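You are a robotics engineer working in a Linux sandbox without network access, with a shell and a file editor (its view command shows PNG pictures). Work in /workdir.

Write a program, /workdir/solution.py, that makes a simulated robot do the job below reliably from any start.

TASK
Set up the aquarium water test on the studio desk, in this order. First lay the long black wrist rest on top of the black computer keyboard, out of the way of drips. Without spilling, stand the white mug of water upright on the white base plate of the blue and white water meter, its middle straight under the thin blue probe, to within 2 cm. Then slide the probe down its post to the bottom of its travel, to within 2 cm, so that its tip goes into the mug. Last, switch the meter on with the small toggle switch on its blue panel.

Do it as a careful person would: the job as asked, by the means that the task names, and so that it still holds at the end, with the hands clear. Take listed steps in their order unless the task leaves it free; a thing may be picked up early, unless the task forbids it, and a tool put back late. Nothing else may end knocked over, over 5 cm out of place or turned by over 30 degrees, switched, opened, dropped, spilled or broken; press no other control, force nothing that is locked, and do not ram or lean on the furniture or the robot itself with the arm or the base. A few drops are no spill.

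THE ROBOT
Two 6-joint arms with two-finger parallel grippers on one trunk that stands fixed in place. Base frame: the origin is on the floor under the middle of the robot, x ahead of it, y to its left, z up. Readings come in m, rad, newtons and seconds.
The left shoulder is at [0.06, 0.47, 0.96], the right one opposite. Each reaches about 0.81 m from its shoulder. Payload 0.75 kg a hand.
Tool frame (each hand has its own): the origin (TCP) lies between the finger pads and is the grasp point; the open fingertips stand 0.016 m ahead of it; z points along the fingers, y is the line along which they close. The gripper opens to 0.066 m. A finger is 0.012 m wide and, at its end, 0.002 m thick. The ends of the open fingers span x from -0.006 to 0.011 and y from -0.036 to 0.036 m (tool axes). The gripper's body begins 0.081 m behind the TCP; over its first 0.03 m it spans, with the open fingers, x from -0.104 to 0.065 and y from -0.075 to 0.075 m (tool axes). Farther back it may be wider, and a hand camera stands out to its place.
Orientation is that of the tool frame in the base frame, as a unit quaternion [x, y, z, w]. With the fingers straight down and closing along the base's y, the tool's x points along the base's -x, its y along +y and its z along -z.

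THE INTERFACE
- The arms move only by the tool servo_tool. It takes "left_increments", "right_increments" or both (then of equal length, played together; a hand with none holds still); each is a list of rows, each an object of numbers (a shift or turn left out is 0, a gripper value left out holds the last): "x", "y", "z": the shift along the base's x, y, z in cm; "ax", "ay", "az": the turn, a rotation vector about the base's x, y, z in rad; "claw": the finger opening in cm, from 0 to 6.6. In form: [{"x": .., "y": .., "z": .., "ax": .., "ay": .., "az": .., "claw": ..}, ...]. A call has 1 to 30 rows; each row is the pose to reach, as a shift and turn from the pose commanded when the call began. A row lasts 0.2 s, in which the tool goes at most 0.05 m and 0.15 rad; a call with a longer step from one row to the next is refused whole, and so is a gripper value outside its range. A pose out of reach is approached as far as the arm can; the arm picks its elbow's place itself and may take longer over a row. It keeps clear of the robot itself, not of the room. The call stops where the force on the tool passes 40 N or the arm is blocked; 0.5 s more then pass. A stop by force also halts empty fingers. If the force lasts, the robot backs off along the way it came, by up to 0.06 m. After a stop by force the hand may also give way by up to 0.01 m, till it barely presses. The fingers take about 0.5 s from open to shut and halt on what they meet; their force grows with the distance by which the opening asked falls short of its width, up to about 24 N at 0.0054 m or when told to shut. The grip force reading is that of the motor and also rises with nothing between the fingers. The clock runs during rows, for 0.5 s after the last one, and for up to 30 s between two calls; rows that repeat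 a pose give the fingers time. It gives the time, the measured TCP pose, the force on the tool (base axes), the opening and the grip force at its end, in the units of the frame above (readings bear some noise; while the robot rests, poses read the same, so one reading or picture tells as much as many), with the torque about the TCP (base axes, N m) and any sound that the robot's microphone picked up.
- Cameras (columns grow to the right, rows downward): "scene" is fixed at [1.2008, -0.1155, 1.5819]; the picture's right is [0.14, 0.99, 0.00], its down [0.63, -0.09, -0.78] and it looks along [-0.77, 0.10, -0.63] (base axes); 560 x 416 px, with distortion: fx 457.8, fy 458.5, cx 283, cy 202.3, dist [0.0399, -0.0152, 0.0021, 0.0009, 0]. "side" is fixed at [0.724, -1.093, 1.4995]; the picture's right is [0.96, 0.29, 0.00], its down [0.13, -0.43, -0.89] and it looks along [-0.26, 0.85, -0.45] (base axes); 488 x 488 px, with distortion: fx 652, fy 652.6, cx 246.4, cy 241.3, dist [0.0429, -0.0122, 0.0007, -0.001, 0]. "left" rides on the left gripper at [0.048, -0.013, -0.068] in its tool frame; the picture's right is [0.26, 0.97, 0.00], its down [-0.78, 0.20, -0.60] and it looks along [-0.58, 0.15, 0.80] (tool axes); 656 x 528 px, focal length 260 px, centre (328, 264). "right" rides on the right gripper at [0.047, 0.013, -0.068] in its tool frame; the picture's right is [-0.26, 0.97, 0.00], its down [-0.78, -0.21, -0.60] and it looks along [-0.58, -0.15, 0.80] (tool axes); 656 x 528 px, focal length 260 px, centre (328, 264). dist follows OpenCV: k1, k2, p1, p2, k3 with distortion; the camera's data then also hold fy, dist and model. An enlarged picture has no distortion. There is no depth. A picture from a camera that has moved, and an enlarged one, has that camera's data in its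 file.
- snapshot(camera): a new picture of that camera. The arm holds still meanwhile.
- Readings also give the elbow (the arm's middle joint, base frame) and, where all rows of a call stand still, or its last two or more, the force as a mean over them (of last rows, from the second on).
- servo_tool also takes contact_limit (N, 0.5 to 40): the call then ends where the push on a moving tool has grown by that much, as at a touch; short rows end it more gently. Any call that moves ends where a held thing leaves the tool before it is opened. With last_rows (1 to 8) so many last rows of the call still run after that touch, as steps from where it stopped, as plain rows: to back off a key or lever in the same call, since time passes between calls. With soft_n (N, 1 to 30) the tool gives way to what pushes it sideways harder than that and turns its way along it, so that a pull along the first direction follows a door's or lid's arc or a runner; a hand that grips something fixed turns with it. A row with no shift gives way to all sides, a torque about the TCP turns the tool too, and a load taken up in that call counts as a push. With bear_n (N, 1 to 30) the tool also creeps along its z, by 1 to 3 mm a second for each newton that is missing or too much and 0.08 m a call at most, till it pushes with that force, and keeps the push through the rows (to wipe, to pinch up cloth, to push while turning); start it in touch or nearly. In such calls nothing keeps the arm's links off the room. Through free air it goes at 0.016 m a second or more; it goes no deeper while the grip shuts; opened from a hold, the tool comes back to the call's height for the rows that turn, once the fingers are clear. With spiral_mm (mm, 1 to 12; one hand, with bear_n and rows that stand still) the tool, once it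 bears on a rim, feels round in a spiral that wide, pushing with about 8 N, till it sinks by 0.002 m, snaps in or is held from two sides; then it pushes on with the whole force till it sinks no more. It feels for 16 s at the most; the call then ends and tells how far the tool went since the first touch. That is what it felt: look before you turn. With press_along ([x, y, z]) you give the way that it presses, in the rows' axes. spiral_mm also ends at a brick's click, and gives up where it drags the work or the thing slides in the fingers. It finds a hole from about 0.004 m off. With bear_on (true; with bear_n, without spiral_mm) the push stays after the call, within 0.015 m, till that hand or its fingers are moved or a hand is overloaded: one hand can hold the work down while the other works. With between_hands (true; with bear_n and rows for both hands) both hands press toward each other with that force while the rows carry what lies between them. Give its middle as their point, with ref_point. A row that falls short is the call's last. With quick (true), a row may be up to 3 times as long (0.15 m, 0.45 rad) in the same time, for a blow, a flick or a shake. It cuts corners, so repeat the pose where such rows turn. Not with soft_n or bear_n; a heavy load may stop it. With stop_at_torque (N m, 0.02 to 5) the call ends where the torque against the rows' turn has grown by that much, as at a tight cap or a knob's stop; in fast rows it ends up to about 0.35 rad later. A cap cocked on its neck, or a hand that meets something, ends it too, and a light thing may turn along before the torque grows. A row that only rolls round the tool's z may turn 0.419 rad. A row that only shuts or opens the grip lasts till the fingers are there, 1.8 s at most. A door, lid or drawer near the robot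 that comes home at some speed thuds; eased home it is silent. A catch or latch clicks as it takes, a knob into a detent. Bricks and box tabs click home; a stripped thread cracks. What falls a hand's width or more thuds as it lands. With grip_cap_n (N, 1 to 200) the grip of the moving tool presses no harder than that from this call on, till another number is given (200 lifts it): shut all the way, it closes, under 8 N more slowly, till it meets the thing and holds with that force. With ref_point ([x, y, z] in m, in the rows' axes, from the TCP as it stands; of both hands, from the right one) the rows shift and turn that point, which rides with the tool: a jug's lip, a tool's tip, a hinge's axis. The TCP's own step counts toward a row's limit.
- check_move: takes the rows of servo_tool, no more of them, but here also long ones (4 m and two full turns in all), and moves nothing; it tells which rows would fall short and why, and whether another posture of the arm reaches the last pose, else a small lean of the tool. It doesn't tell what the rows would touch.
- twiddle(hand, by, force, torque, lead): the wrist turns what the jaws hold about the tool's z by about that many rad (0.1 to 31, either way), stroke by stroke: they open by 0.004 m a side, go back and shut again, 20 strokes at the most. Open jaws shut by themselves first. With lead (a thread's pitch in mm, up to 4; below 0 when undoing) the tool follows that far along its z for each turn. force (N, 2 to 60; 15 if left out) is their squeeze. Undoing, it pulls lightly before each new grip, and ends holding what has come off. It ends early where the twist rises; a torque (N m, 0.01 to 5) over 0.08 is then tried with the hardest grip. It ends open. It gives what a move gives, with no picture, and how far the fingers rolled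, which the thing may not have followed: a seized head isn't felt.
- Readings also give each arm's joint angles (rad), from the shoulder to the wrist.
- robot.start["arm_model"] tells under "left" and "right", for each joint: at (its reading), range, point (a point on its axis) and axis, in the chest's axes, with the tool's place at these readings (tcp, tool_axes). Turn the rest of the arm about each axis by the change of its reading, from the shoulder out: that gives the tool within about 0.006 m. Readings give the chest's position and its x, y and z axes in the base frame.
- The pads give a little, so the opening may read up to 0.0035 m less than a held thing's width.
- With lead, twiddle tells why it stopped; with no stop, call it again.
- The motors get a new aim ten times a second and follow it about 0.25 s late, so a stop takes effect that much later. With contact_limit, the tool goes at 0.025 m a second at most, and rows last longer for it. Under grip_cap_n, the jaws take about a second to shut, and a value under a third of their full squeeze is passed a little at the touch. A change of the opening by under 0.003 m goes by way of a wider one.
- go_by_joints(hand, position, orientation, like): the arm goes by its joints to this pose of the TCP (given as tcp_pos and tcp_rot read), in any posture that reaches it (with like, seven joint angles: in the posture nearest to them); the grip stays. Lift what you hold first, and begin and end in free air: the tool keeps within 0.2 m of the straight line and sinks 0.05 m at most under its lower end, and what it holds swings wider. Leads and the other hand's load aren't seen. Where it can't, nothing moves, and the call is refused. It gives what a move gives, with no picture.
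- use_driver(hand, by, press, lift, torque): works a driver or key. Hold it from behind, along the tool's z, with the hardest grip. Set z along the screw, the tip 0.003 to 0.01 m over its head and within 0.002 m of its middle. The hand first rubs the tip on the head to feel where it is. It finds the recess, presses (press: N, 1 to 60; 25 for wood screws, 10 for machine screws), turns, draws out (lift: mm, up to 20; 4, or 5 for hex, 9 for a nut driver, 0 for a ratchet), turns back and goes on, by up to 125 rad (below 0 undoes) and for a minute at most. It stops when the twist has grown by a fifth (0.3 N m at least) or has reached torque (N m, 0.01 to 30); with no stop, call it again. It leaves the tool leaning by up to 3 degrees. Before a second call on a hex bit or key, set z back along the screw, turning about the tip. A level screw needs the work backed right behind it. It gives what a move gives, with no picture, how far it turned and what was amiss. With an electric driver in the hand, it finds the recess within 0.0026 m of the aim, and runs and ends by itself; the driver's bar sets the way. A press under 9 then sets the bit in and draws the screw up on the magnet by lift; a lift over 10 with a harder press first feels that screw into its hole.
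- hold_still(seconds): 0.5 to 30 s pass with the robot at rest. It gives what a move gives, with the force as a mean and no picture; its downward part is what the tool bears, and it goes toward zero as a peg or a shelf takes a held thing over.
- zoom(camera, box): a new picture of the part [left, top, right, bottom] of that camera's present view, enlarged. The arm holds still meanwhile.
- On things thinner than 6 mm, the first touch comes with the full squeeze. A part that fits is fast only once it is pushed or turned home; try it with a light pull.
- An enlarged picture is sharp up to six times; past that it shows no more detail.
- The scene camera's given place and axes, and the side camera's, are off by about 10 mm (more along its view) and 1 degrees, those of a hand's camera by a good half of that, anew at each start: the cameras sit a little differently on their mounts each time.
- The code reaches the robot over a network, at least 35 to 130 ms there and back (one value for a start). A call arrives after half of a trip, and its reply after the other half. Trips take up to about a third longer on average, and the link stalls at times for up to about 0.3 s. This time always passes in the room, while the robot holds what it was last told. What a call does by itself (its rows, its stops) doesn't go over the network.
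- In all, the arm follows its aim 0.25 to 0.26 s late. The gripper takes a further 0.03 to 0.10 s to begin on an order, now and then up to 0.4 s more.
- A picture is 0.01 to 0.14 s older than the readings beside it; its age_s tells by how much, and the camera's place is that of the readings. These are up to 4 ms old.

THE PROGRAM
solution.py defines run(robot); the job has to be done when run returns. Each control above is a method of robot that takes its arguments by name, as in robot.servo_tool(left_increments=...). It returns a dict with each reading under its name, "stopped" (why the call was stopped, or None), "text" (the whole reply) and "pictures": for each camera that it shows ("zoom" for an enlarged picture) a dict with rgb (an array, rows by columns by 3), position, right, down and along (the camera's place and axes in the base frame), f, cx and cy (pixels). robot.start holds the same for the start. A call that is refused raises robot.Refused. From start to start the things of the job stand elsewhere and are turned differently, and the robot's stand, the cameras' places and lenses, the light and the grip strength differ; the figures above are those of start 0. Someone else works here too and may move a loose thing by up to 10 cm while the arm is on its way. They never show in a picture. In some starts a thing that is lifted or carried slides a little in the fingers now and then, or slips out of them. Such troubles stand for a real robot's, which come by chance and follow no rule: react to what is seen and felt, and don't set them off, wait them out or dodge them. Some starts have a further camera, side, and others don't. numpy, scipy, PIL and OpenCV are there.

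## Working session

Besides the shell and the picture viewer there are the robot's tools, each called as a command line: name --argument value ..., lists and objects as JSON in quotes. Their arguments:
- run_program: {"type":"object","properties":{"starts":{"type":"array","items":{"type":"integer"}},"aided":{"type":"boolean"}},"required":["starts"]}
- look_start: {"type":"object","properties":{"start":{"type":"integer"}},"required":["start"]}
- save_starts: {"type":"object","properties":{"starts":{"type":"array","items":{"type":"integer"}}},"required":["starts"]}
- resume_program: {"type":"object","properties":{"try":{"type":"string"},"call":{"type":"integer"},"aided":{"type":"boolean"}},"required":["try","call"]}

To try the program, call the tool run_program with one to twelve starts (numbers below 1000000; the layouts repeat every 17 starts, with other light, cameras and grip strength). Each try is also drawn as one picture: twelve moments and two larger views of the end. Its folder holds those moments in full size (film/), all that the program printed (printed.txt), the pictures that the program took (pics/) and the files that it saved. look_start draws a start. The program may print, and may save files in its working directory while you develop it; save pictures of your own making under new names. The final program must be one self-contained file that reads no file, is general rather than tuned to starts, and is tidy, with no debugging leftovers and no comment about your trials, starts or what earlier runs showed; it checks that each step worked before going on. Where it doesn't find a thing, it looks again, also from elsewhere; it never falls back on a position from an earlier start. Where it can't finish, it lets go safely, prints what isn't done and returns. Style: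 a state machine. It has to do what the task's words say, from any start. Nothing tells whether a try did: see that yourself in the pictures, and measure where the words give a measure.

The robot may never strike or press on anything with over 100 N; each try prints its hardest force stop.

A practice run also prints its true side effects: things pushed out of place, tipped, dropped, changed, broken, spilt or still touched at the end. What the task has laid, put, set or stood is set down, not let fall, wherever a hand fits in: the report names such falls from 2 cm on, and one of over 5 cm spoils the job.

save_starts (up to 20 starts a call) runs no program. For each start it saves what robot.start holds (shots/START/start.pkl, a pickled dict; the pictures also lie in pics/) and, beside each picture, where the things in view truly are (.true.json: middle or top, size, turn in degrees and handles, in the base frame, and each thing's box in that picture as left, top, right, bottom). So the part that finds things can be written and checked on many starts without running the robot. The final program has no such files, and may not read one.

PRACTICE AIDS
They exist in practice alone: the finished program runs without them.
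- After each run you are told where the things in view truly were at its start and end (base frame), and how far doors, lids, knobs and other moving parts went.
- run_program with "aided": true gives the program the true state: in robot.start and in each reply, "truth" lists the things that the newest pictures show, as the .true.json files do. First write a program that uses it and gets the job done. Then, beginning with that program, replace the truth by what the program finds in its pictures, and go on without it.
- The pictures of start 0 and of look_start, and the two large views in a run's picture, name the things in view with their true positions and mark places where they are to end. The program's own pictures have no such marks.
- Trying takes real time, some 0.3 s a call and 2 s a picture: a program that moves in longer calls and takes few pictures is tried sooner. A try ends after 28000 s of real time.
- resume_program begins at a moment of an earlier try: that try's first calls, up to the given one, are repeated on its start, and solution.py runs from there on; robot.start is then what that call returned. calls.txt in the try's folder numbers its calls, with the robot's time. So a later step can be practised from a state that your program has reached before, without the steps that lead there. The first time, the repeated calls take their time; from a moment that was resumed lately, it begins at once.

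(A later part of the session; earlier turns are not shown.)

```bash
cd /workdir; mkdir -p dev; cat > dev/summ.py <<'E'
import pickle,json,sys,glob,numpy as np
for s in sorted(int(x.split('/')[1]) for x in glob.glob('shots/*')):
    d=pickle.load(open(f'shots/{s}/start.pkl','rb'))
    T={}
    for f in glob.glob(f'shots/{s}/pics/*.true.json'):
        for t in json.load(open(f))['things']:
            if 'piano' not in t['name']: T[t['name']]=t
    print(s,list(d['pictures']),d['left_tcp_pos'],d['right_tcp_pos'],d['chest position'],d['pictures']['scene']['position'],d['pictures']['scene']['rgb'].shape,d['pictures']['left']['f'])
    for k,t in T.items():
        print('    ',k,{a:b for a,b in t.items() if a not in('name','box','tilt','moves')})
E
python3 dev/summ.py
```

```text
0 ['scene', 'right', 'left', 'side'] [0.3002, 0.4701, 1.164] [0.2793, -0.2178, 1.1679] [0.0001, -0.0, 0.96] [ 1.2008 -0.1155  1.5819] (416, 560, 3) 260.0
     wrist rest {'centre': [0.469, 0.352, 0.798], 'size': [0.42, 0.06, 0.016], 'yaw': -93.0, 'foot_top_z': [0.79, 0.806]}
     computer keyboard {'centre': [0.625, 0.272, 0.801], 'size': [0.435, 0.15, 0.022], 'yaw': -89.0, 'foot_top_z': [0.79, 0.812]}
     mug {'centre': [0.469, -0.145, 0.837], 'size': [0.116, 0.078, 0.095], 'yaw': -90.0, 'foot_top_z': [0.79, 0.885], 'handles': [[0.469, -0.199, 0.845]]}
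     water meter sample stand {'top': [0.57, -0.296, 0.802], 'size': [0.1, 0.1], 'yaw': -90.0}
     water meter probe {'centre': [0.598, -0.296, 1.03], 'handles': [[0.57, -0.296, 1.06]], 'axis': [0.0, 0.0, -1.0], 'now': 0.0011, 'shut_open': [0.0, 0.103]}
     water meter power switch {'centre': [0.549, -0.386, 0.854], 'handles': [[0.547, -0.386, 0.859]], 'axis': [0.0, 1.0, 0.0], 'pivot': [0.555, -0.386, 0.842], 'now': -0.0, 'shut_open': [0.0, 50.0]}
1 ['scene', 'right', 'left', 'side'] [0.3004, 0.4701, 1.1666] [0.2536, -0.1413, 1.1675] [-0.0001, -0.0002, 0.9601] [0.3616 0.8323 1.6359] (416, 560, 3) 260.0
     wrist rest {'centre': [0.43, 0.35, 0.798], 'size': [0.42, 0.06, 0.016], 'yaw': -93.0, 'foot_top_z': [0.79, 0.806]}
     computer keyboard {'centre': [0.575, 0.372, 0.801], 'size': [0.435, 0.15, 0.022], 'yaw': -89.0, 'foot_top_z': [0.79, 0.812]}
     mug {'centre': [0.376, -0.199, 0.837], 'size': [0.116, 0.078, 0.095], 'yaw': -90.0, 'foot_top_z': [0.79, 0.885], 'handles': [[0.376, -0.253, 0.845]]}
     water meter sample stand {'top': [0.52, -0.196, 0.802], 'size': [0.1, 0.1], 'yaw': -90.0}
     water meter probe {'centre': [0.548, -0.196, 1.03], 'handles': [[0.52, -0.196, 1.06]], 'axis': [0.0, 0.0, -1.0], 'now': 0.0011, 'shut_open': [0.0, 0.103]}
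     water meter power switch {'centre': [0.499, -0.286, 0.854], 'handles': [[0.497, -0.286, 0.859]], 'axis': [0.0, 1.0, 0.0], 'pivot': [0.505, -0.286, 0.842], 'now': -0.0, 'shut_open': [0.0, 50.0]}
     computer keyboard space bar key {'centre': [0.519, 0.446, 0.806], 'handles': [[0.519, 0.446, 0.808]], 'axis': [0.0, 0.0, -1.0], 'now': -0.0, 'shut_open': [0.0, 0.002]}
2 ['scene', 'right', 'left', 'side'] [0.3004, 0.4697, 1.1647] [0.3154, -0.2754, 1.168] [-0.0001, 0.0002, 0.96] [0.5785 0.6373 1.6814] (416, 560, 3) 260.0
     wrist rest {'centre': [0.372, 0.239, 0.798], 'size': [0.42, 0.06, 0.016], 'yaw': 94.0, 'foot_top_z': [0.79, 0.806]}
     computer keyboard {'centre': [0.553, 0.251, 0.801], 'size': [0.435, 0.15, 0.022], 'yaw': -85.0, 'foot_top_z': [0.79, 0.812]}
     mug {'centre': [0.39, -0.195, 0.837], 'size': [0.116, 0.078, 0.095], 'yaw': -90.0, 'foot_top_z': [0.79, 0.885], 'handles': [[0.39, -0.249, 0.845]]}
     water meter sample stand {'top': [0.52, -0.296, 0.802], 'size': [0.1, 0.1], 'yaw': -90.0}
     water meter probe {'centre': [0.548, -0.296, 1.03], 'handles': [[0.52, -0.296, 1.06]], 'axis': [0.0, 0.0, -1.0], 'now': 0.0011, 'shut_open': [0.0, 0.103]}
     water meter power switch {'centre': [0.499, -0.386, 0.854], 'handles': [[0.497, -0.386, 0.859]], 'axis': [0.0, 1.0, 0.0], 'pivot': [0.505, -0.386, 0.842], 'now': -0.0, 'shut_open': [0.0, 50.0]}
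     water meter read button {'centre': [0.505, -0.433, 0.845], 'handles': [[0.505, -0.433, 0.847]], 'axis': [0.0, 0.0, -1.0], 'now': -0.0, 'shut_open': [0.0, 0.002]}
     computer keyboard z key {'centre': [0.506, 0.431, 0.806], 'handles': [[0.506, 0.431, 0.808]], 'axis': [0.0, 0.0, -1.0], 'now': -0.0, 'shut_open': [0.0, 0.002]}
     computer keyboard s key {'centre': [0.529, 0.415, 0.806], 'handles': [[0.529, 0.415, 0.808]], 'axis': [0.0, 0.0, -1.0], 'now': -0.0, 'shut_open': [0.0, 0.002]}
     water meter {'centre': [0.535, -0.351, 0.931], 'size': [0.24, 0.16, 0.282], 'yaw': -90.0, 'foot_top_z': [0.79, 1.072]}
     computer keyboard space bar key {'centre': [0.492, 0.321, 0.806], 'handles': [[0.492, 0.321, 0.808]], 'axis': [0.0, 0.0, -1.0], 'now': -0.0, 'shut_open': [0.0, 0.002]}
3 ['scene', 'right', 'left', 'side'] [0.3005, 0.4697, 1.1633] [0.2575, -0.1354, 1.1672] [0.0, -0.0001, 0.96] [ 1.1688 -0.4768  1.8515] (416, 560, 3) 260.0
     wrist rest {'centre': [0.427, 0.393, 0.798], 'size': [0.42, 0.06, 0.016], 'yaw': 96.0, 'foot_top_z': [0.79, 0.806]}
     computer keyboard {'centre': [0.575, 0.372, 0.801], 'size': [0.435, 0.15, 0.022], 'yaw': -89.0, 'foot_top_z': [0.79, 0.812]}
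     mug {'centre': [0.381, -0.006, 0.837], 'size': [0.116, 0.078, 0.095], 'yaw': -90.0, 'foot_top_z': [0.79, 0.885], 'handles': [[0.381, -0.06, 0.845]]}
     water meter sample stand {'top': [0.52, -0.196, 0.802], 'size': [0.1, 0.1], 'yaw': -90.0}
     water meter probe {'centre': [0.548, -0.196, 1.03], 'handles': [[0.52, -0.196, 1.06]], 'axis': [0.0, 0.0, -1.0], 'now': 0.0011, 'shut_open': [0.0, 0.103]}
     water meter power switch {'centre': [0.499, -0.286, 0.854], 'handles': [[0.497, -0.286, 0.859]], 'axis': [0.0, 1.0, 0.0], 'pivot': [0.505, -0.286, 0.842], 'now': -0.0, 'shut_open': [0.0, 50.0]}
     computer keyboard space bar key {'centre': [0.519, 0.446, 0.806], 'handles': [[0.519, 0.446, 0.808]], 'axis': [0.0, 0.0, -1.0], 'now': -0.0, 'shut_open': [0.0, 0.002]}
4 ['scene', 'right', 'left', 'side'] [0.3004, 0.4702, 1.166] [0.2958, -0.1955, 1.1678] [0.0001, 0.0, 0.96] [ 0.7256 -0.4544  1.6811] (416, 560, 3) 260.0
     wrist rest {'centre': [0.42, 0.36, 0.798], 'size': [0.42, 0.06, 0.016], 'yaw': -87.0, 'foot_top_z': [0.79, 0.806]}
     computer keyboard {'centre': [0.575, 0.322, 0.801], 'size': [0.435, 0.15, 0.022], 'yaw': -89.0, 'foot_top_z': [0.79, 0.812]}
     mug {'centre': [0.398, -0.026, 0.837], 'size': [0.116, 0.078, 0.095], 'yaw': -90.0, 'foot_top_z': [0.79, 0.885], 'handles': [[0.398, -0.08, 0.845]]}
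     water meter sample stand {'top': [0.52, -0.246, 0.802], 'size': [0.1, 0.1], 'yaw': -90.0}
     water meter probe {'centre': [0.548, -0.246, 1.03], 'handles': [[0.52, -0.246, 1.06]], 'axis': [0.0, 0.0, -1.0], 'now': 0.0011, 'shut_open': [0.0, 0.103]}
     water meter power switch {'centre': [0.499, -0.336, 0.854], 'handles': [[0.497, -0.336, 0.859]], 'axis': [0.0, 1.0, 0.0], 'pivot': [0.505, -0.336, 0.842], 'now': -0.0, 'shut_open': [0.0, 50.0]}
     computer keyboard space bar key {'centre': [0.519, 0.396, 0.806], 'handles': [[0.519, 0.396, 0.808]], 'axis': [0.0, 0.0, -1.0], 'now': -0.0, 'shut_open': [0.0, 0.002]}
     water meter read button {'centre': [0.505, -0.383, 0.845], 'handles': [[0.505, -0.383, 0.847]], 'axis': [0.0, 0.0, -1.0], 'now': -0.0, 'shut_open': [0.0, 0.002]}
     computer keyboard z key {'centre': [0.539, 0.504, 0.806], 'handles': [[0.539, 0.504, 0.808]], 'axis': [0.0, 0.0, -1.0], 'now': -0.0, 'shut_open': [0.0, 0.002]}
5 ['scene', 'right', 'left', 'side'] [0.3003, 0.4702, 1.1637] [0.2701, -0.2298, 1.1682] [0.0003, -0.0002, 0.9601] [1.2467 0.1073 1.9728] (416, 560, 3) 260.0
     wrist rest {'centre': [0.388, 0.35, 0.798], 'size': [0.42, 0.06, 0.016], 'yaw': 103.0, 'foot_top_z': [0.79, 0.806]}
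     computer keyboard {'centre': [0.575, 0.322, 0.801], 'size': [0.435, 0.15, 0.022], 'yaw': -89.0, 'foot_top_z': [0.79, 0.812]}
     mug {'centre': [0.376, -0.142, 0.837], 'size': [0.116, 0.078, 0.095], 'yaw': -90.0, 'foot_top_z': [0.79, 0.885], 'handles': [[0.376, -0.196, 0.845]]}
     water meter sample stand {'top': [0.52, -0.246, 0.802], 'size': [0.1, 0.1], 'yaw': -90.0}
     water meter probe {'centre': [0.548, -0.246, 1.03], 'handles': [[0.52, -0.246, 1.06]], 'axis': [0.0, 0.0, -1.0], 'now': 0.0011, 'shut_open': [0.0, 0.103]}
     water meter power switch {'centre': [0.499, -0.336, 0.854], 'handles': [[0.497, -0.336, 0.859]], 'axis': [0.0, 1.0, 0.0], 'pivot': [0.505, -0.336, 0.842], 'now': -0.0, 'shut_open': [0.0, 50.0]}
     computer keyboard space bar key {'centre': [0.519, 0.396, 0.806], 'handles': [[0.519, 0.396, 0.808]], 'axis': [0.0, 0.0, -1.0], 'now': -0.0, 'shut_open': [0.0, 0.002]}
     water meter read button {'centre': [0.505, -0.383, 0.845], 'handles': [[0.505, -0.383, 0.847]], 'axis': [0.0, 0.0, -1.0], 'now': -0.0, 'shut_open': [0.0, 0.002]}
     computer keyboard z key {'centre': [0.539, 0.504, 0.806], 'handles': [[0.539, 0.504, 0.808]], 'axis': [0.0, 0.0, -1.0], 'now': -0.0, 'shut_open': [0.0, 0.002]}
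6 ['scene', 'right', 'left', 'side'] [0.3003, 0.4701, 1.1646] [0.2903, -0.2036, 1.1679] [0.0001, 0.0, 0.9599] [1.0574 0.0621 1.6792] (416, 560, 3) 260.0
     wrist rest {'centre': [0.356, 0.399, 0.798], 'size': [0.42, 0.06, 0.016], 'yaw': 95.0, 'foot_top_z': [0.79, 0.806]}
     computer keyboard {'centre': [0.536, 0.406, 0.801], 'size': [0.435, 0.15, 0.022], 'yaw': 87.0, 'foot_top_z': [0.79, 0.812]}
     mug {'centre': [0.395, -0.159, 0.837], 'size': [0.116, 0.078, 0.095], 'yaw': -90.0, 'foot_top_z': [0.79, 0.885], 'handles': [[0.395, -0.213, 0.845]]}
     water meter sample stand {'top': [0.52, -0.246, 0.802], 'size': [0.1, 0.1], 'yaw': -90.0}
     water meter probe {'centre': [0.548, -0.246, 1.03], 'handles': [[0.52, -0.246, 1.06]], 'axis': [0.0, 0.0, -1.0], 'now': 0.0011, 'shut_open': [0.0, 0.103]}
     water meter power switch {'centre': [0.499, -0.336, 0.854], 'handles': [[0.497, -0.336, 0.859]], 'axis': [0.0, 1.0, 0.0], 'pivot': [0.505, -0.336, 0.842], 'now': -0.0, 'shut_open': [0.0, 50.0]}
     water meter read button {'centre': [0.505, -0.383, 0.845], 'handles': [[0.505, -0.383, 0.847]], 'axis': [0.0, 0.0, -1.0], 'now': -0.0, 'shut_open': [0.0, 0.002]}
7 ['scene', 'right', 'left', 'side'] [0.3006, 0.4706, 1.1658] [0.2838, -0.212, 1.1689] [0.0, -0.0001, 0.9601] [0.7291 0.7227 1.5827] (416, 560, 3) 260.0
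     wrist rest {'centre': [0.451, 0.251, 0.798], 'size': [0.42, 0.06, 0.016], 'yaw': -81.0, 'foot_top_z': [0.79, 0.806]}
     computer keyboard {'centre': [0.625, 0.272, 0.801], 'size': [0.435, 0.15, 0.022], 'yaw': -89.0, 'foot_top_z': [0.79, 0.812]}
     mug {'centre': [0.423, -0.211, 0.837], 'size': [0.116, 0.078, 0.095], 'yaw': -90.0, 'foot_top_z': [0.79, 0.885], 'handles': [[0.423, -0.265, 0.845]]}
     water meter sample stand {'top': [0.57, -0.296, 0.802], 'size': [0.1, 0.1], 'yaw': -90.0}
     water meter probe {'centre': [0.598, -0.296, 1.03], 'handles': [[0.57, -0.296, 1.06]], 'axis': [0.0, 0.0, -1.0], 'now': 0.0011, 'shut_open': [0.0, 0.103]}
     water meter power switch {'centre': [0.549, -0.386, 0.854], 'handles': [[0.547, -0.386, 0.859]], 'axis': [0.0, 1.0, 0.0], 'pivot': [0.555, -0.386, 0.842], 'now': -0.0, 'shut_open': [0.0, 50.0]}
8 ['scene', 'right', 'left', 'side'] [0.3003, 0.4696, 1.1644] [0.2744, -0.2243, 1.168] [-0.0, 0.0, 0.9599] [0.8795 0.7719 1.4986] (416, 560, 3) 260.0
     wrist rest {'centre': [0.515, 0.33, 0.798], 'size': [0.42, 0.06, 0.016], 'yaw': -89.0, 'foot_top_z': [0.79, 0.806]}
     computer keyboard {'centre': [0.625, 0.322, 0.801], 'size': [0.435, 0.15, 0.022], 'yaw': -89.0, 'foot_top_z': [0.79, 0.812]}
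     mug {'centre': [0.427, -0.126, 0.837], 'size': [0.116, 0.078, 0.095], 'yaw': -90.0, 'foot_top_z': [0.79, 0.885], 'handles': [[0.427, -0.18, 0.845]]}
     water meter sample stand {'top': [0.57, -0.246, 0.802], 'size': [0.1, 0.1], 'yaw': -90.0}
     water meter probe {'centre': [0.598, -0.246, 1.03], 'handles': [[0.57, -0.246, 1.06]], 'axis': [0.0, 0.0, -1.0], 'now': 0.0011, 'shut_open': [0.0, 0.103]}
     water meter power switch {'centre': [0.55, -0.336, 0.854], 'handles': [[0.547, -0.336, 0.859]], 'axis': [0.0, 1.0, 0.0], 'pivot': [0.555, -0.336, 0.842], 'now': -0.0, 'shut_open': [0.0, 50.0]}
9 ['scene', 'right', 'left', 'side'] [0.3, 0.4695, 1.1641] [0.3004, -0.1876, 1.1674] [0.0001, 0.0, 0.9601] [ 0.9863 -0.483   1.4501] (416, 560, 3) 260.0
     wrist rest {'centre': [0.465, 0.33, 0.798], 'size': [0.42, 0.06, 0.016], 'yaw': -89.0, 'foot_top_z': [0.79, 0.806]}
     computer keyboard {'centre': [0.575, 0.322, 0.801], 'size': [0.435, 0.15, 0.022], 'yaw': -89.0, 'foot_top_z': [0.79, 0.812]}
     mug {'centre': [0.383, -0.199, 0.837], 'size': [0.116, 0.078, 0.095], 'yaw': -90.0, 'foot_top_z': [0.79, 0.885], 'handles': [[0.383, -0.253, 0.845]]}
     water meter sample stand {'top': [0.52, -0.246, 0.802], 'size': [0.1, 0.1], 'yaw': -90.0}
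     water meter probe {'centre': [0.548, -0.246, 1.03], 'handles': [[0.52, -0.246, 1.06]], 'axis': [0.0, 0.0, -1.0], 'now': 0.0011, 'shut_open': [0.0, 0.103]}
     water meter power switch {'centre': [0.499, -0.336, 0.854], 'handles': [[0.497, -0.336, 0.859]], 'axis': [0.0, 1.0, 0.0], 'pivot': [0.505, -0.336, 0.842], 'now': -0.0, 'shut_open': [0.0, 50.0]}
     computer keyboard space bar key {'centre': [0.519, 0.396, 0.806], 'handles': [[0.519, 0.396, 0.808]], 'axis': [0.0, 0.0, -1.0], 'now': -0.0, 'shut_open': [0.0, 0.002]}
     water meter read button {'centre': [0.505, -0.383, 0.845], 'handles': [[0.505, -0.383, 0.847]], 'axis': [0.0, 0.0, -1.0], 'now': -0.0, 'shut_open': [0.0, 0.002]}
     computer keyboard z key {'centre': [0.539, 0.504, 0.806], 'handles': [[0.539, 0.504, 0.808]], 'axis': [0.0, 0.0, -1.0], 'now': -0.0, 'shut_open': [0.0, 0.002]}
10 ['scene', 'right', 'left', 'side'] [0.3003, 0.4706, 1.1637] [0.2736, -0.2244, 1.1683] [0.0001, -0.0001, 0.96] [1.0529 0.6678 1.4887] (416, 560, 3) 260.0
     wrist rest {'centre': [0.435, 0.402, 0.798], 'size': [0.42, 0.06, 0.016], 'yaw': 89.0, 'foot_top_z': [0.79, 0.806]}
     computer keyboard {'centre': [0.575, 0.322, 0.801], 'size': [0.435, 0.15, 0.022], 'yaw': -89.0, 'foot_top_z': [0.79, 0.812]}
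     mug {'centre': [0.389, -0.065, 0.837], 'size': [0.116, 0.078, 0.095], 'yaw': -90.0, 'foot_top_z': [0.79, 0.885], 'handles': [[0.389, -0.119, 0.845]]}
     water meter sample stand {'top': [0.52, -0.246, 0.802], 'size': [0.1, 0.1], 'yaw': -90.0}
     water meter probe {'centre': [0.548, -0.246, 1.03], 'handles': [[0.52, -0.246, 1.06]], 'axis': [0.0, 0.0, -1.0], 'now': 0.0011, 'shut_open': [0.0, 0.103]}
     water meter power switch {'centre': [0.499, -0.336, 0.854], 'handles': [[0.497, -0.336, 0.859]], 'axis': [0.0, 1.0, 0.0], 'pivot': [0.505, -0.336, 0.842], 'now': -0.0, 'shut_open': [0.0, 50.0]}
     water meter read button {'centre': [0.505, -0.383, 0.845], 'handles': [[0.505, -0.383, 0.847]], 'axis': [0.0, 0.0, -1.0], 'now': -0.0, 'shut_open': [0.0, 0.002]}
     computer keyboard space bar key {'centre': [0.519, 0.396, 0.806], 'handles': [[0.519, 0.396, 0.808]], 'axis': [0.0, 0.0, -1.0], 'now': -0.0, 'shut_open': [0.0, 0.002]}
     computer keyboard z key {'centre': [0.539, 0.504, 0.806], 'handles': [[0.539, 0.504, 0.808]], 'axis': [0.0, 0.0, -1.0], 'now': -0.0, 'shut_open': [0.0, 0.002]}
11 ['scene', 'right', 'left', 'side'] [0.3005, 0.4694, 1.1649] [0.2955, -0.1957, 1.1684] [-0.0001, -0.0001, 0.9601] [1.503  0.3381 1.644 ] (416, 560, 3) 260.0
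     wrist rest {'centre': [0.465, 0.33, 0.798], 'size': [0.42, 0.06, 0.016], 'yaw': -89.0, 'foot_top_z': [0.79, 0.806]}
     computer keyboard {'centre': [0.575, 0.322, 0.801], 'size': [0.435, 0.15, 0.022], 'yaw': -89.0, 'foot_top_z': [0.79, 0.812]}
     mug {'centre': [0.381, -0.164, 0.837], 'size': [0.116, 0.078, 0.095], 'yaw': -90.0, 'foot_top_z': [0.79, 0.885], 'handles': [[0.381, -0.218, 0.845]]}
     water meter sample stand {'top': [0.52, -0.246, 0.802], 'size': [0.1, 0.1], 'yaw': -90.0}
     water meter probe {'centre': [0.548, -0.246, 1.03], 'handles': [[0.52, -0.246, 1.06]], 'axis': [0.0, 0.0, -1.0], 'now': 0.0011, 'shut_open': [0.0, 0.103]}
     water meter power switch {'centre': [0.5, -0.336, 0.854], 'handles': [[0.497, -0.336, 0.859]], 'axis': [0.0, 1.0, 0.0], 'pivot': [0.505, -0.336, 0.842], 'now': -0.0, 'shut_open': [0.0, 50.0]}
     computer keyboard space bar key {'centre': [0.519, 0.396, 0.806], 'handles': [[0.519, 0.396, 0.808]], 'axis': [0.0, 0.0, -1.0], 'now': -0.0, 'shut_open': [0.0, 0.002]}
     water meter read button {'centre': [0.505, -0.383, 0.845], 'handles': [[0.505, -0.383, 0.847]], 'axis': [0.0, 0.0, -1.0], 'now': -0.0, 'shut_open': [0.0, 0.002]}
     computer keyboard z key {'centre': [0.539, 0.504, 0.806], 'handles': [[0.539, 0.504, 0.808]], 'axis': [0.0, 0.0, -1.0], 'now': -0.0, 'shut_open': [0.0, 0.002]}
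12 ['scene', 'right', 'left', 'side'] [0.3007, 0.4705, 1.1651] [0.2867, -0.2086, 1.168] [0.0001, 0.0001, 0.9598] [0.9558 0.7329 1.5465] (416, 560, 3) 260.0
     wrist rest {'centre': [0.454, 0.387, 0.798], 'size': [0.42, 0.06, 0.016], 'yaw': -81.0, 'foot_top_z': [0.79, 0.806]}
     computer keyboard {'centre': [0.625, 0.322, 0.801], 'size': [0.435, 0.15, 0.022], 'yaw': -89.0, 'foot_top_z': [0.79, 0.812]}
     mug {'centre': [0.447, -0.243, 0.837], 'size': [0.116, 0.078, 0.095], 'yaw': -90.0, 'foot_top_z': [0.79, 0.885], 'handles': [[0.447, -0.297, 0.845]]}
     water meter sample stand {'top': [0.57, -0.246, 0.802], 'size': [0.1, 0.1], 'yaw': -90.0}
     water meter probe {'centre': [0.598, -0.246, 1.03], 'handles': [[0.57, -0.246, 1.06]], 'axis': [0.0, 0.0, -1.0], 'now': 0.0011, 'shut_open': [0.0, 0.103]}
     water meter power switch {'centre': [0.549, -0.336, 0.854], 'handles': [[0.547, -0.336, 0.859]], 'axis': [0.0, 1.0, 0.0], 'pivot': [0.555, -0.336, 0.842], 'now': -0.0, 'shut_open': [0.0, 50.0]}
13 ['scene', 'right', 'left', 'side'] [0.2767, 0.0892, 1.167] [0.3082, -0.1749, 1.1673] [0.0002, 0.0001, 0.96] [1.0357 0.0627 1.6964] (416, 560, 3) 260.0
     wrist rest {'centre': [0.369, 0.441, 0.798], 'size': [0.42, 0.06, 0.016], 'yaw': 80.0, 'foot_top_z': [0.79, 0.806]}
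     computer keyboard {'centre': [0.575, 0.372, 0.801], 'size': [0.435, 0.15, 0.022], 'yaw': -89.0, 'foot_top_z': [0.79, 0.812]}
     mug {'centre': [0.396, -0.097, 0.837], 'size': [0.116, 0.078, 0.095], 'yaw': -90.0, 'foot_top_z': [0.79, 0.885], 'handles': [[0.396, -0.151, 0.845]]}
     water meter sample stand {'top': [0.52, -0.196, 0.802], 'size': [0.1, 0.1], 'yaw': -90.0}
     water meter probe {'centre': [0.548, -0.196, 1.03], 'handles': [[0.52, -0.196, 1.06]], 'axis': [0.0, 0.0, -1.0], 'now': 0.0011, 'shut_open': [0.0, 0.103]}
     water meter power switch {'centre': [0.499, -0.286, 0.854], 'handles': [[0.497, -0.286, 0.859]], 'axis': [0.0, 1.0, 0.0], 'pivot': [0.505, -0.286, 0.842], 'now': -0.0, 'shut_open': [0.0, 50.0]}
     water meter read button {'centre': [0.505, -0.333, 0.845], 'handles': [[0.505, -0.333, 0.847]], 'axis': [0.0, 0.0, -1.0], 'now': -0.0, 'shut_open': [0.0, 0.002]}
     water meter {'centre': [0.535, -0.251, 0.931], 'size': [0.24, 0.16, 0.282], 'yaw': -90.0, 'foot_top_z': [0.79, 1.072]}
14 ['scene', 'right', 'left', 'side'] [0.3006, 0.47, 1.1662] [0.2715, -0.2283, 1.1683] [0.0, -0.0, 0.96] [ 0.7016 -0.5979  1.5899] (416, 560, 3) 260.0
     wrist rest {'centre': [0.406, 0.217, 0.798], 'size': [0.42, 0.06, 0.016], 'yaw': 88.0, 'foot_top_z': [0.79, 0.806]}
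     computer keyboard {'centre': [0.551, 0.246, 0.801], 'size': [0.435, 0.15, 0.022], 'yaw': 94.0, 'foot_top_z': [0.79, 0.812]}
     mug {'centre': [0.389, -0.244, 0.837], 'size': [0.116, 0.078, 0.095], 'yaw': -90.0, 'foot_top_z': [0.79, 0.885], 'handles': [[0.389, -0.298, 0.845]]}
     water meter sample stand {'top': [0.52, -0.296, 0.802], 'size': [0.1, 0.1], 'yaw': -90.0}
     water meter probe {'centre': [0.548, -0.296, 1.03], 'handles': [[0.52, -0.296, 1.06]], 'axis': [0.0, 0.0, -1.0], 'now': 0.0011, 'shut_open': [0.0, 0.103]}
     water meter power switch {'centre': [0.499, -0.386, 0.854], 'handles': [[0.497, -0.386, 0.859]], 'axis': [0.0, 1.0, 0.0], 'pivot': [0.505, -0.386, 0.842], 'now': -0.0, 'shut_open': [0.0, 50.0]}
15 ['scene', 'right', 'left', 'side'] [0.3007, 0.4696, 1.1664] [0.2771, -0.2212, 1.1681] [-0.0002, -0.0, 0.9601] [ 0.8658 -0.4289  1.7   ] (416, 560, 3) 260.0
     wrist rest {'centre': [0.463, 0.34, 0.798], 'size': [0.42, 0.06, 0.016], 'yaw': 84.0, 'foot_top_z': [0.79, 0.806]}
     computer keyboard {'centre': [0.625, 0.272, 0.801], 'size': [0.435, 0.15, 0.022], 'yaw': -89.0, 'foot_top_z': [0.79, 0.812]}
     mug {'centre': [0.446, -0.136, 0.837], 'size': [0.116, 0.078, 0.095], 'yaw': -90.0, 'foot_top_z': [0.79, 0.885], 'handles': [[0.446, -0.19, 0.845]]}
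     water meter sample stand {'top': [0.57, -0.296, 0.802], 'size': [0.1, 0.1], 'yaw': -90.0}
     water meter probe {'centre': [0.598, -0.296, 1.03], 'handles': [[0.57, -0.296, 1.06]], 'axis': [0.0, 0.0, -1.0], 'now': 0.0011, 'shut_open': [0.0, 0.103]}
     water meter power switch {'centre': [0.549, -0.386, 0.854], 'handles': [[0.547, -0.386, 0.859]], 'axis': [0.0, 1.0, 0.0], 'pivot': [0.555, -0.386, 0.842], 'now': -0.0, 'shut_open': [0.0, 50.0]}
16 ['scene', 'right', 'left', 'side'] [0.3002, 0.47, 1.1652] [0.2543, -0.1399, 1.1679] [0.0001, -0.0001, 0.96] [ 0.5262 -0.5071  1.7115] (416, 560, 3) 260.0
     wrist rest {'centre': [0.385, 0.423, 0.798], 'size': [0.42, 0.06, 0.016], 'yaw': -107.0, 'foot_top_z': [0.79, 0.806]}
     computer keyboard {'centre': [0.575, 0.322, 0.801], 'size': [0.435, 0.15, 0.022], 'yaw': -89.0, 'foot_top_z': [0.79, 0.812]}
     mug {'centre': [0.381, -0.026, 0.837], 'size': [0.116, 0.078, 0.095], 'yaw': -90.0, 'foot_top_z': [0.79, 0.885], 'handles': [[0.381, -0.08, 0.845]]}
     water meter sample stand {'top': [0.52, -0.246, 0.802], 'size': [0.1, 0.1], 'yaw': -90.0}
     water meter probe {'centre': [0.548, -0.246, 1.03], 'handles': [[0.52, -0.246, 1.06]], 'axis': [0.0, 0.0, -1.0], 'now': 0.0011, 'shut_open': [0.0, 0.103]}
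     water meter power switch {'centre': [0.5, -0.336, 0.854], 'handles': [[0.497, -0.336, 0.859]], 'axis': [0.0, 1.0, 0.0], 'pivot': [0.505, -0.336, 0.842], 'now': -0.0, 'shut_open': [0.0, 50.0]}
     computer keyboard space bar key {'centre': [0.519, 0.396, 0.806], 'handles': [[0.519, 0.396, 0.808]], 'axis': [0.0, 0.0, -1.0], 'now': -0.0, 'shut_open': [0.0, 0.002]}
     computer keyboard z key {'centre': [0.539, 0.504, 0.806], 'handles': [[0.539, 0.504, 0.808]], 'axis': [0.0, 0.0, -1.0], 'now': -0.0, 'shut_open': [0.0, 0.002]}
```

```bash
cd /workdir; cat > dev/mont.py <<'E'
import cv2,numpy as np,sys
def mont(ims,cols,size=None,labels=None):
    if size is None: size=(max(i.shape[1] for i in ims),max(i.shape[0] for i in ims))
    rows=(len(ims)+cols-1)//cols
    M=np.zeros((rows*size[1],cols*size[0],3),np.uint8)
    for k,i in enumerate(ims):
        if i.ndim==2: i=cv2.cvtColor(i,cv2.COLOR_GRAY2BGR)
        s=min(size[0]/i.shape[1],size[1]/i.shape[0])
        i=cv2.resize(i,(int(i.shape[1]*s),int(i.shape[0]*s)),interpolation=cv2.INTER_AREA if s<1 else cv2.INTER_CUBIC)
        if labels: cv2.putText(i,str(labels[k]),(4,16),0,0.55,(0,255,255),1,cv2.LINE_AA)
        M[k//cols*size[1]:k//cols*size[1]+i.shape[0],k%cols*size[0]:k%cols*size[0]+i.shape[1]]=i
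    return M
def gam(i,g=0.6): return (255*(i/255.)**g).astype(np.uint8)
if __name__=='__main__':
    out=sys.argv[1];cols=int(sys.argv[2]);w=int(sys.argv[3]);g=float(sys.argv[4]);fs=sys.argv[5:]
    ims=[gam(cv2.imread(f),g) for f in fs]
    h=int(w*max(i.shape[0]/i.shape[1] for i in ims))
    cv2.imwrite(out,mont(ims,cols,(w,h),[f[-28:] for f in fs]))
E
python3 dev/mont.py dev/m1.png 3 620 0.7 shots/{0,1,2,3,4,5,6,7,8}/pics/000_scene.png;python3 dev/mont.py dev/m2.png 3 620 0.7 shots/{9,10,11,12,13,14,15,16}/pics/000_scene.png
```

```text
(no output)
```

View /workdir/dev/m1.png

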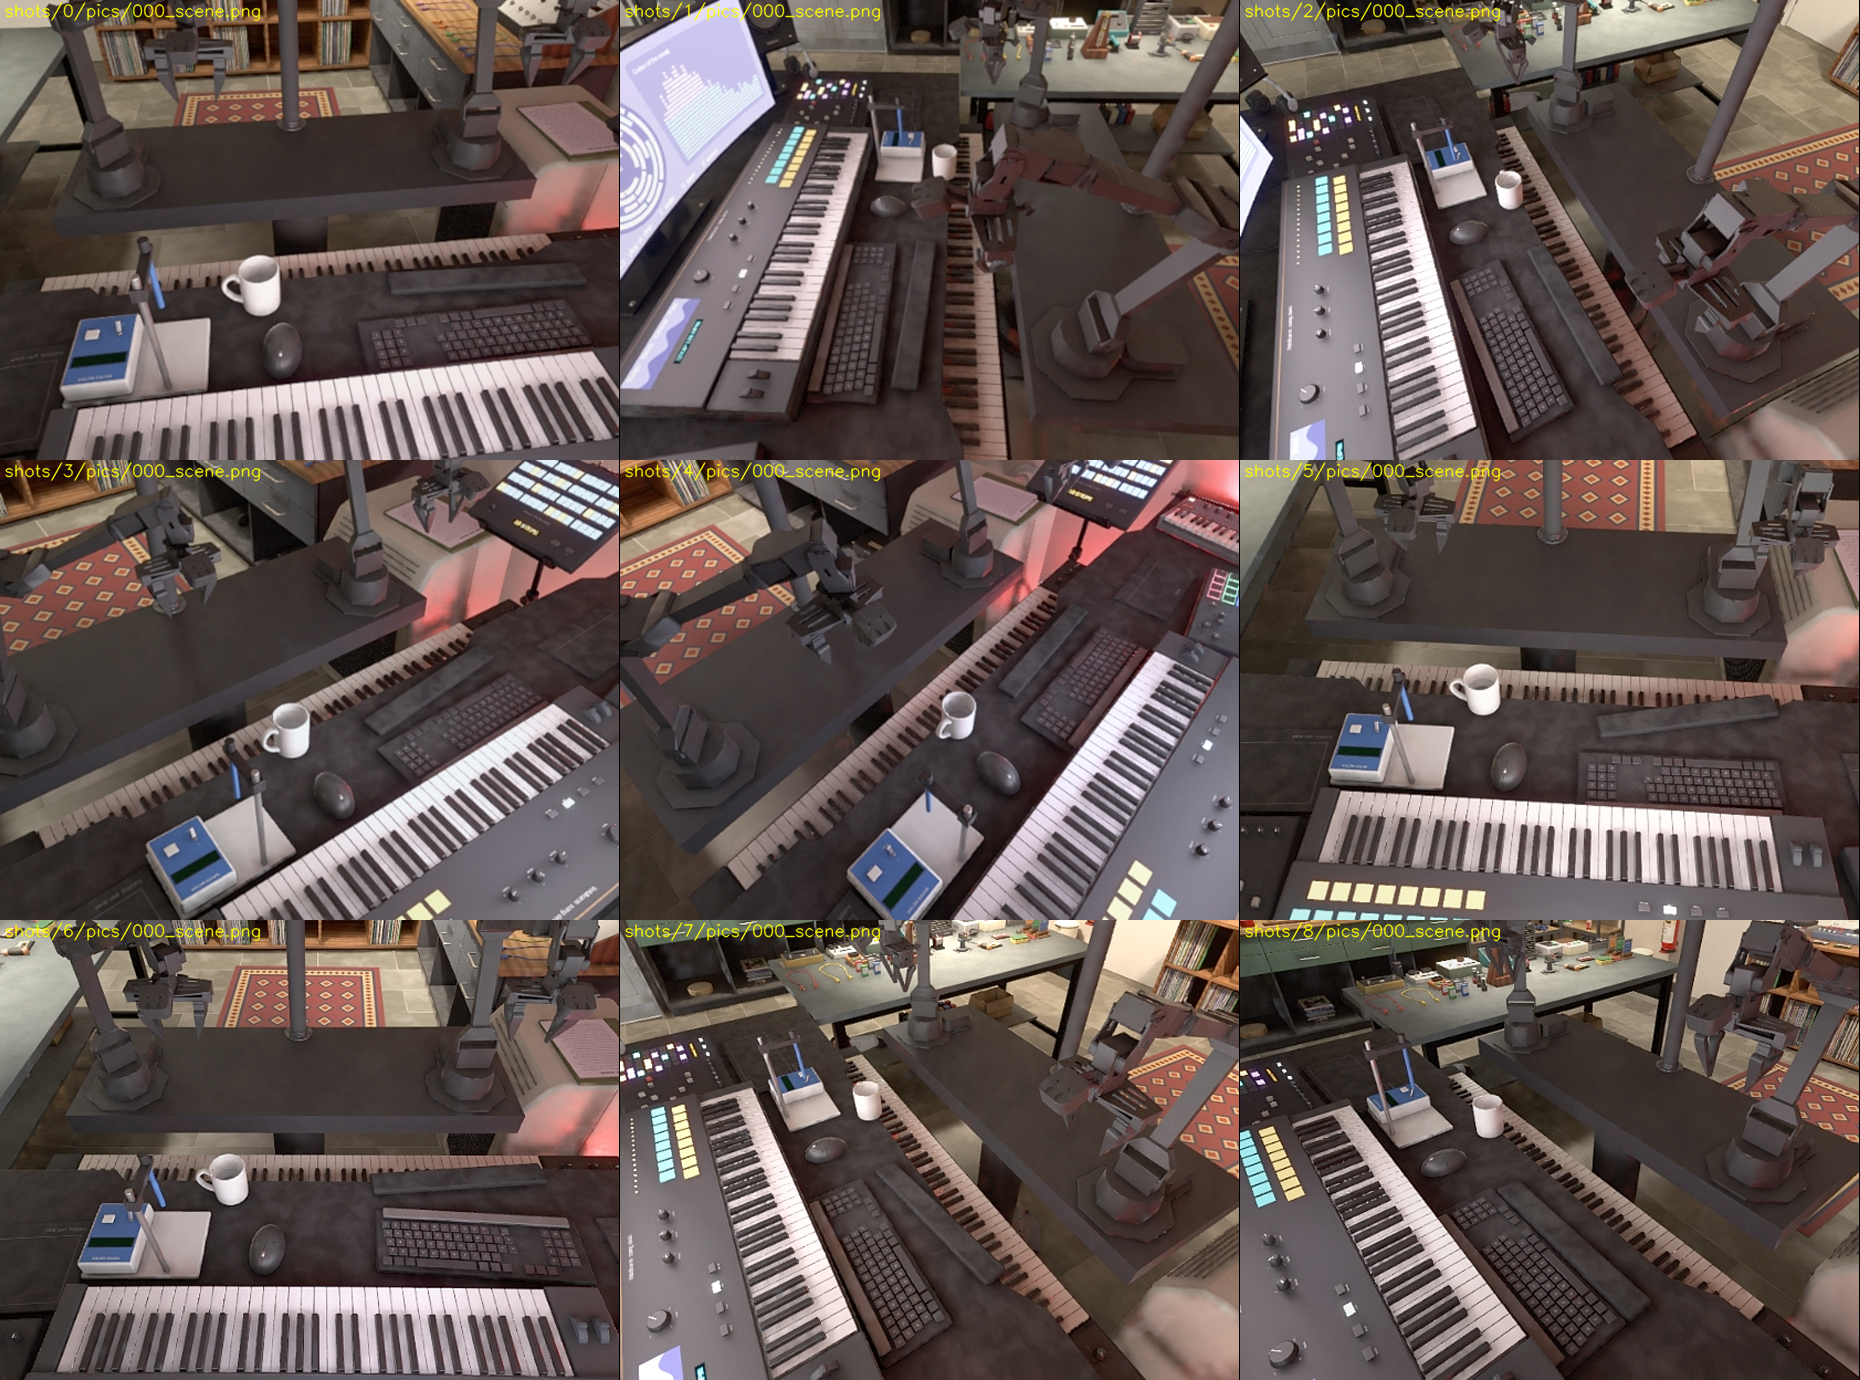

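View /workdir/dev/m2.png

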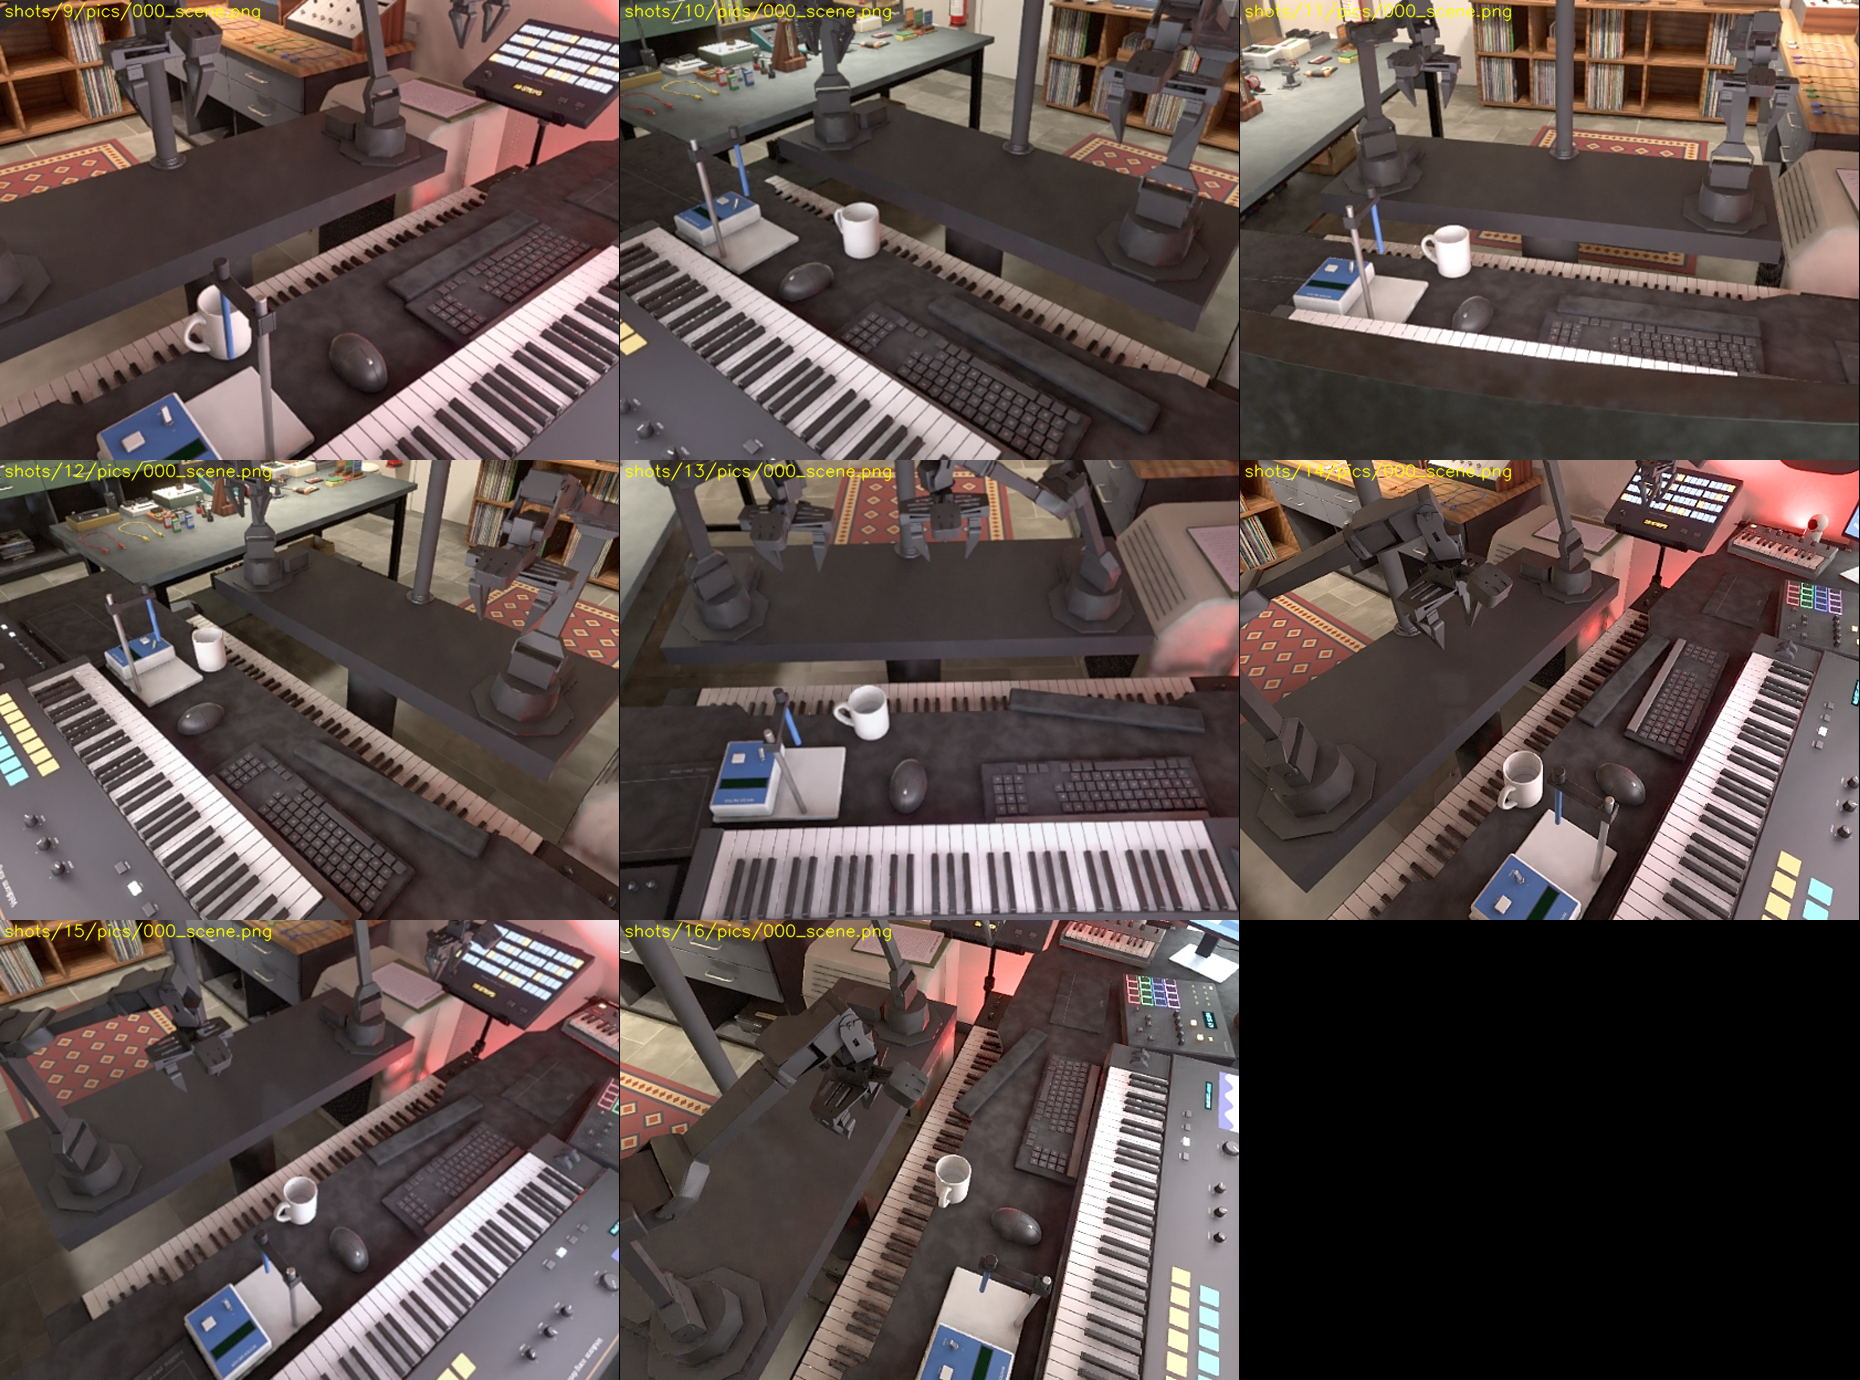

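```bash
cd /workdir; python3 dev/mont.py dev/m1.png 3 620 0.7 shots/{1,8,9}/pics/000_left.png shots/{1,8,9}/pics/000_right.png shots/{1,8,9}/pics/000_side.png; python3 - <<'E'
import pickle,numpy as np
for s in range(17):
    d=pickle.load(open(f'shots/{s}/start.pkl','rb'))
    p=d['pictures']
    print(s,p['side']['position'],p['side']['along'],p['side']['f'],p['scene']['f'], d['left_tcp_rot'],d['right_tcp_rot'])
E
```

```text
0 [ 0.724  -1.093   1.4995] [-0.2628  0.8547 -0.4477] 652.0 457.8 [-0.001, 1.0, 0.0, -0.003] [-0.001, 1.0, -0.003, -0.004]
1 [ 0.4906 -0.7116  1.3381] [-0.1844  0.8379 -0.5138] 538.9 331.7 [0.0, 1.0, 0.0, -0.003] [0.0, 1.0, -0.004, -0.002]
2 [ 0.8101 -0.7233  1.2841] [-0.5277  0.7432 -0.4114] 507.4 336.7 [-0.001, 1.0, 0.001, -0.003] [0.0, 1.0, -0.004, -0.003]
3 [0.8135 0.9796 1.2651] [-0.4617 -0.8028 -0.3774] 525.0 563.8 [0.0, 1.0, 0.0, -0.002] [-0.001, 1.0, -0.004, -0.003]
4 [ 0.3725 -0.7669  1.3143] [-0.0286  0.8753 -0.4827] 586.4 367.7 [0.001, 1.0, 0.001, -0.004] [0.0, 1.0, -0.004, -0.003]
5 [ 0.8416 -0.6274  1.3685] [-0.5499  0.6744 -0.4927] 444.8 563.8 [-0.001, 1.0, 0.001, -0.003] [-0.001, 1.0, -0.003, -0.003]
6 [0.8011 0.9285 1.3725] [-0.473  -0.733  -0.4888] 464.6 416.3 [0.001, 1.0, 0.0, -0.003] [0.0, 1.0, -0.004, -0.003]
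7 [ 0.6414 -0.8248  1.2332] [-0.288  0.887 -0.361] 533.1 350.4 [0.0, 1.0, 0.0, -0.004] [-0.001, 1.0, -0.002, -0.001]
8 [ 0.932  -0.6647  1.244 ] [-0.5985  0.7199 -0.3516] 455.9 385.1 [0.0, 1.0, 0.001, -0.003] [0.0, 1.0, -0.003, -0.003]
9 [0.697  0.9227 1.3307] [-0.3527 -0.8128 -0.4637] 458.8 492.7 [0.0, 1.0, 0.0, -0.003] [0.001, 1.0, -0.004, -0.003]
10 [ 0.7334 -0.7238  1.2754] [-0.4615  0.7889 -0.4058] 471.5 476.3 [0.001, 1.0, 0.0, -0.004] [-0.001, 1.0, -0.003, -0.003]
11 [0.3555 0.9833 1.2699] [ 0.0513 -0.9117 -0.4076] 474.7 563.8 [0.0, 1.0, 0.0, -0.004] [-0.001, 1.0, -0.003, -0.003]
12 [ 0.2442 -1.1119  1.3219] [ 0.1674  0.9337 -0.3165] 652.0 413.3 [0.001, 1.0, 0.0, -0.004] [0.0, 1.0, -0.004, -0.002]
13 [0.5564 1.0525 1.3617] [-0.2395 -0.8463 -0.4758] 465.6 455.1 [0.001, 1.0, 0.003, -0.002] [-0.001, 1.0, -0.004, -0.003]
14 [ 0.219  -0.8156  1.2643] [ 0.2262  0.893  -0.3892] 621.2 373.8 [0.001, 1.0, -0.001, -0.004] [0.0, 1.0, -0.004, -0.002]
15 [0.4842 1.0142 1.1958] [-0.0915 -0.9392 -0.331 ] 519.7 377.4 [0.0, 1.0, 0.001, -0.003] [0.001, 1.0, -0.004, -0.003]
16 [ 1.0108 -0.9411  1.4285] [-0.5351  0.7503 -0.3881] 652.0 385.1 [0.001, 1.0, 0.0, -0.004] [0.0, 1.0, -0.004, -0.003]
```

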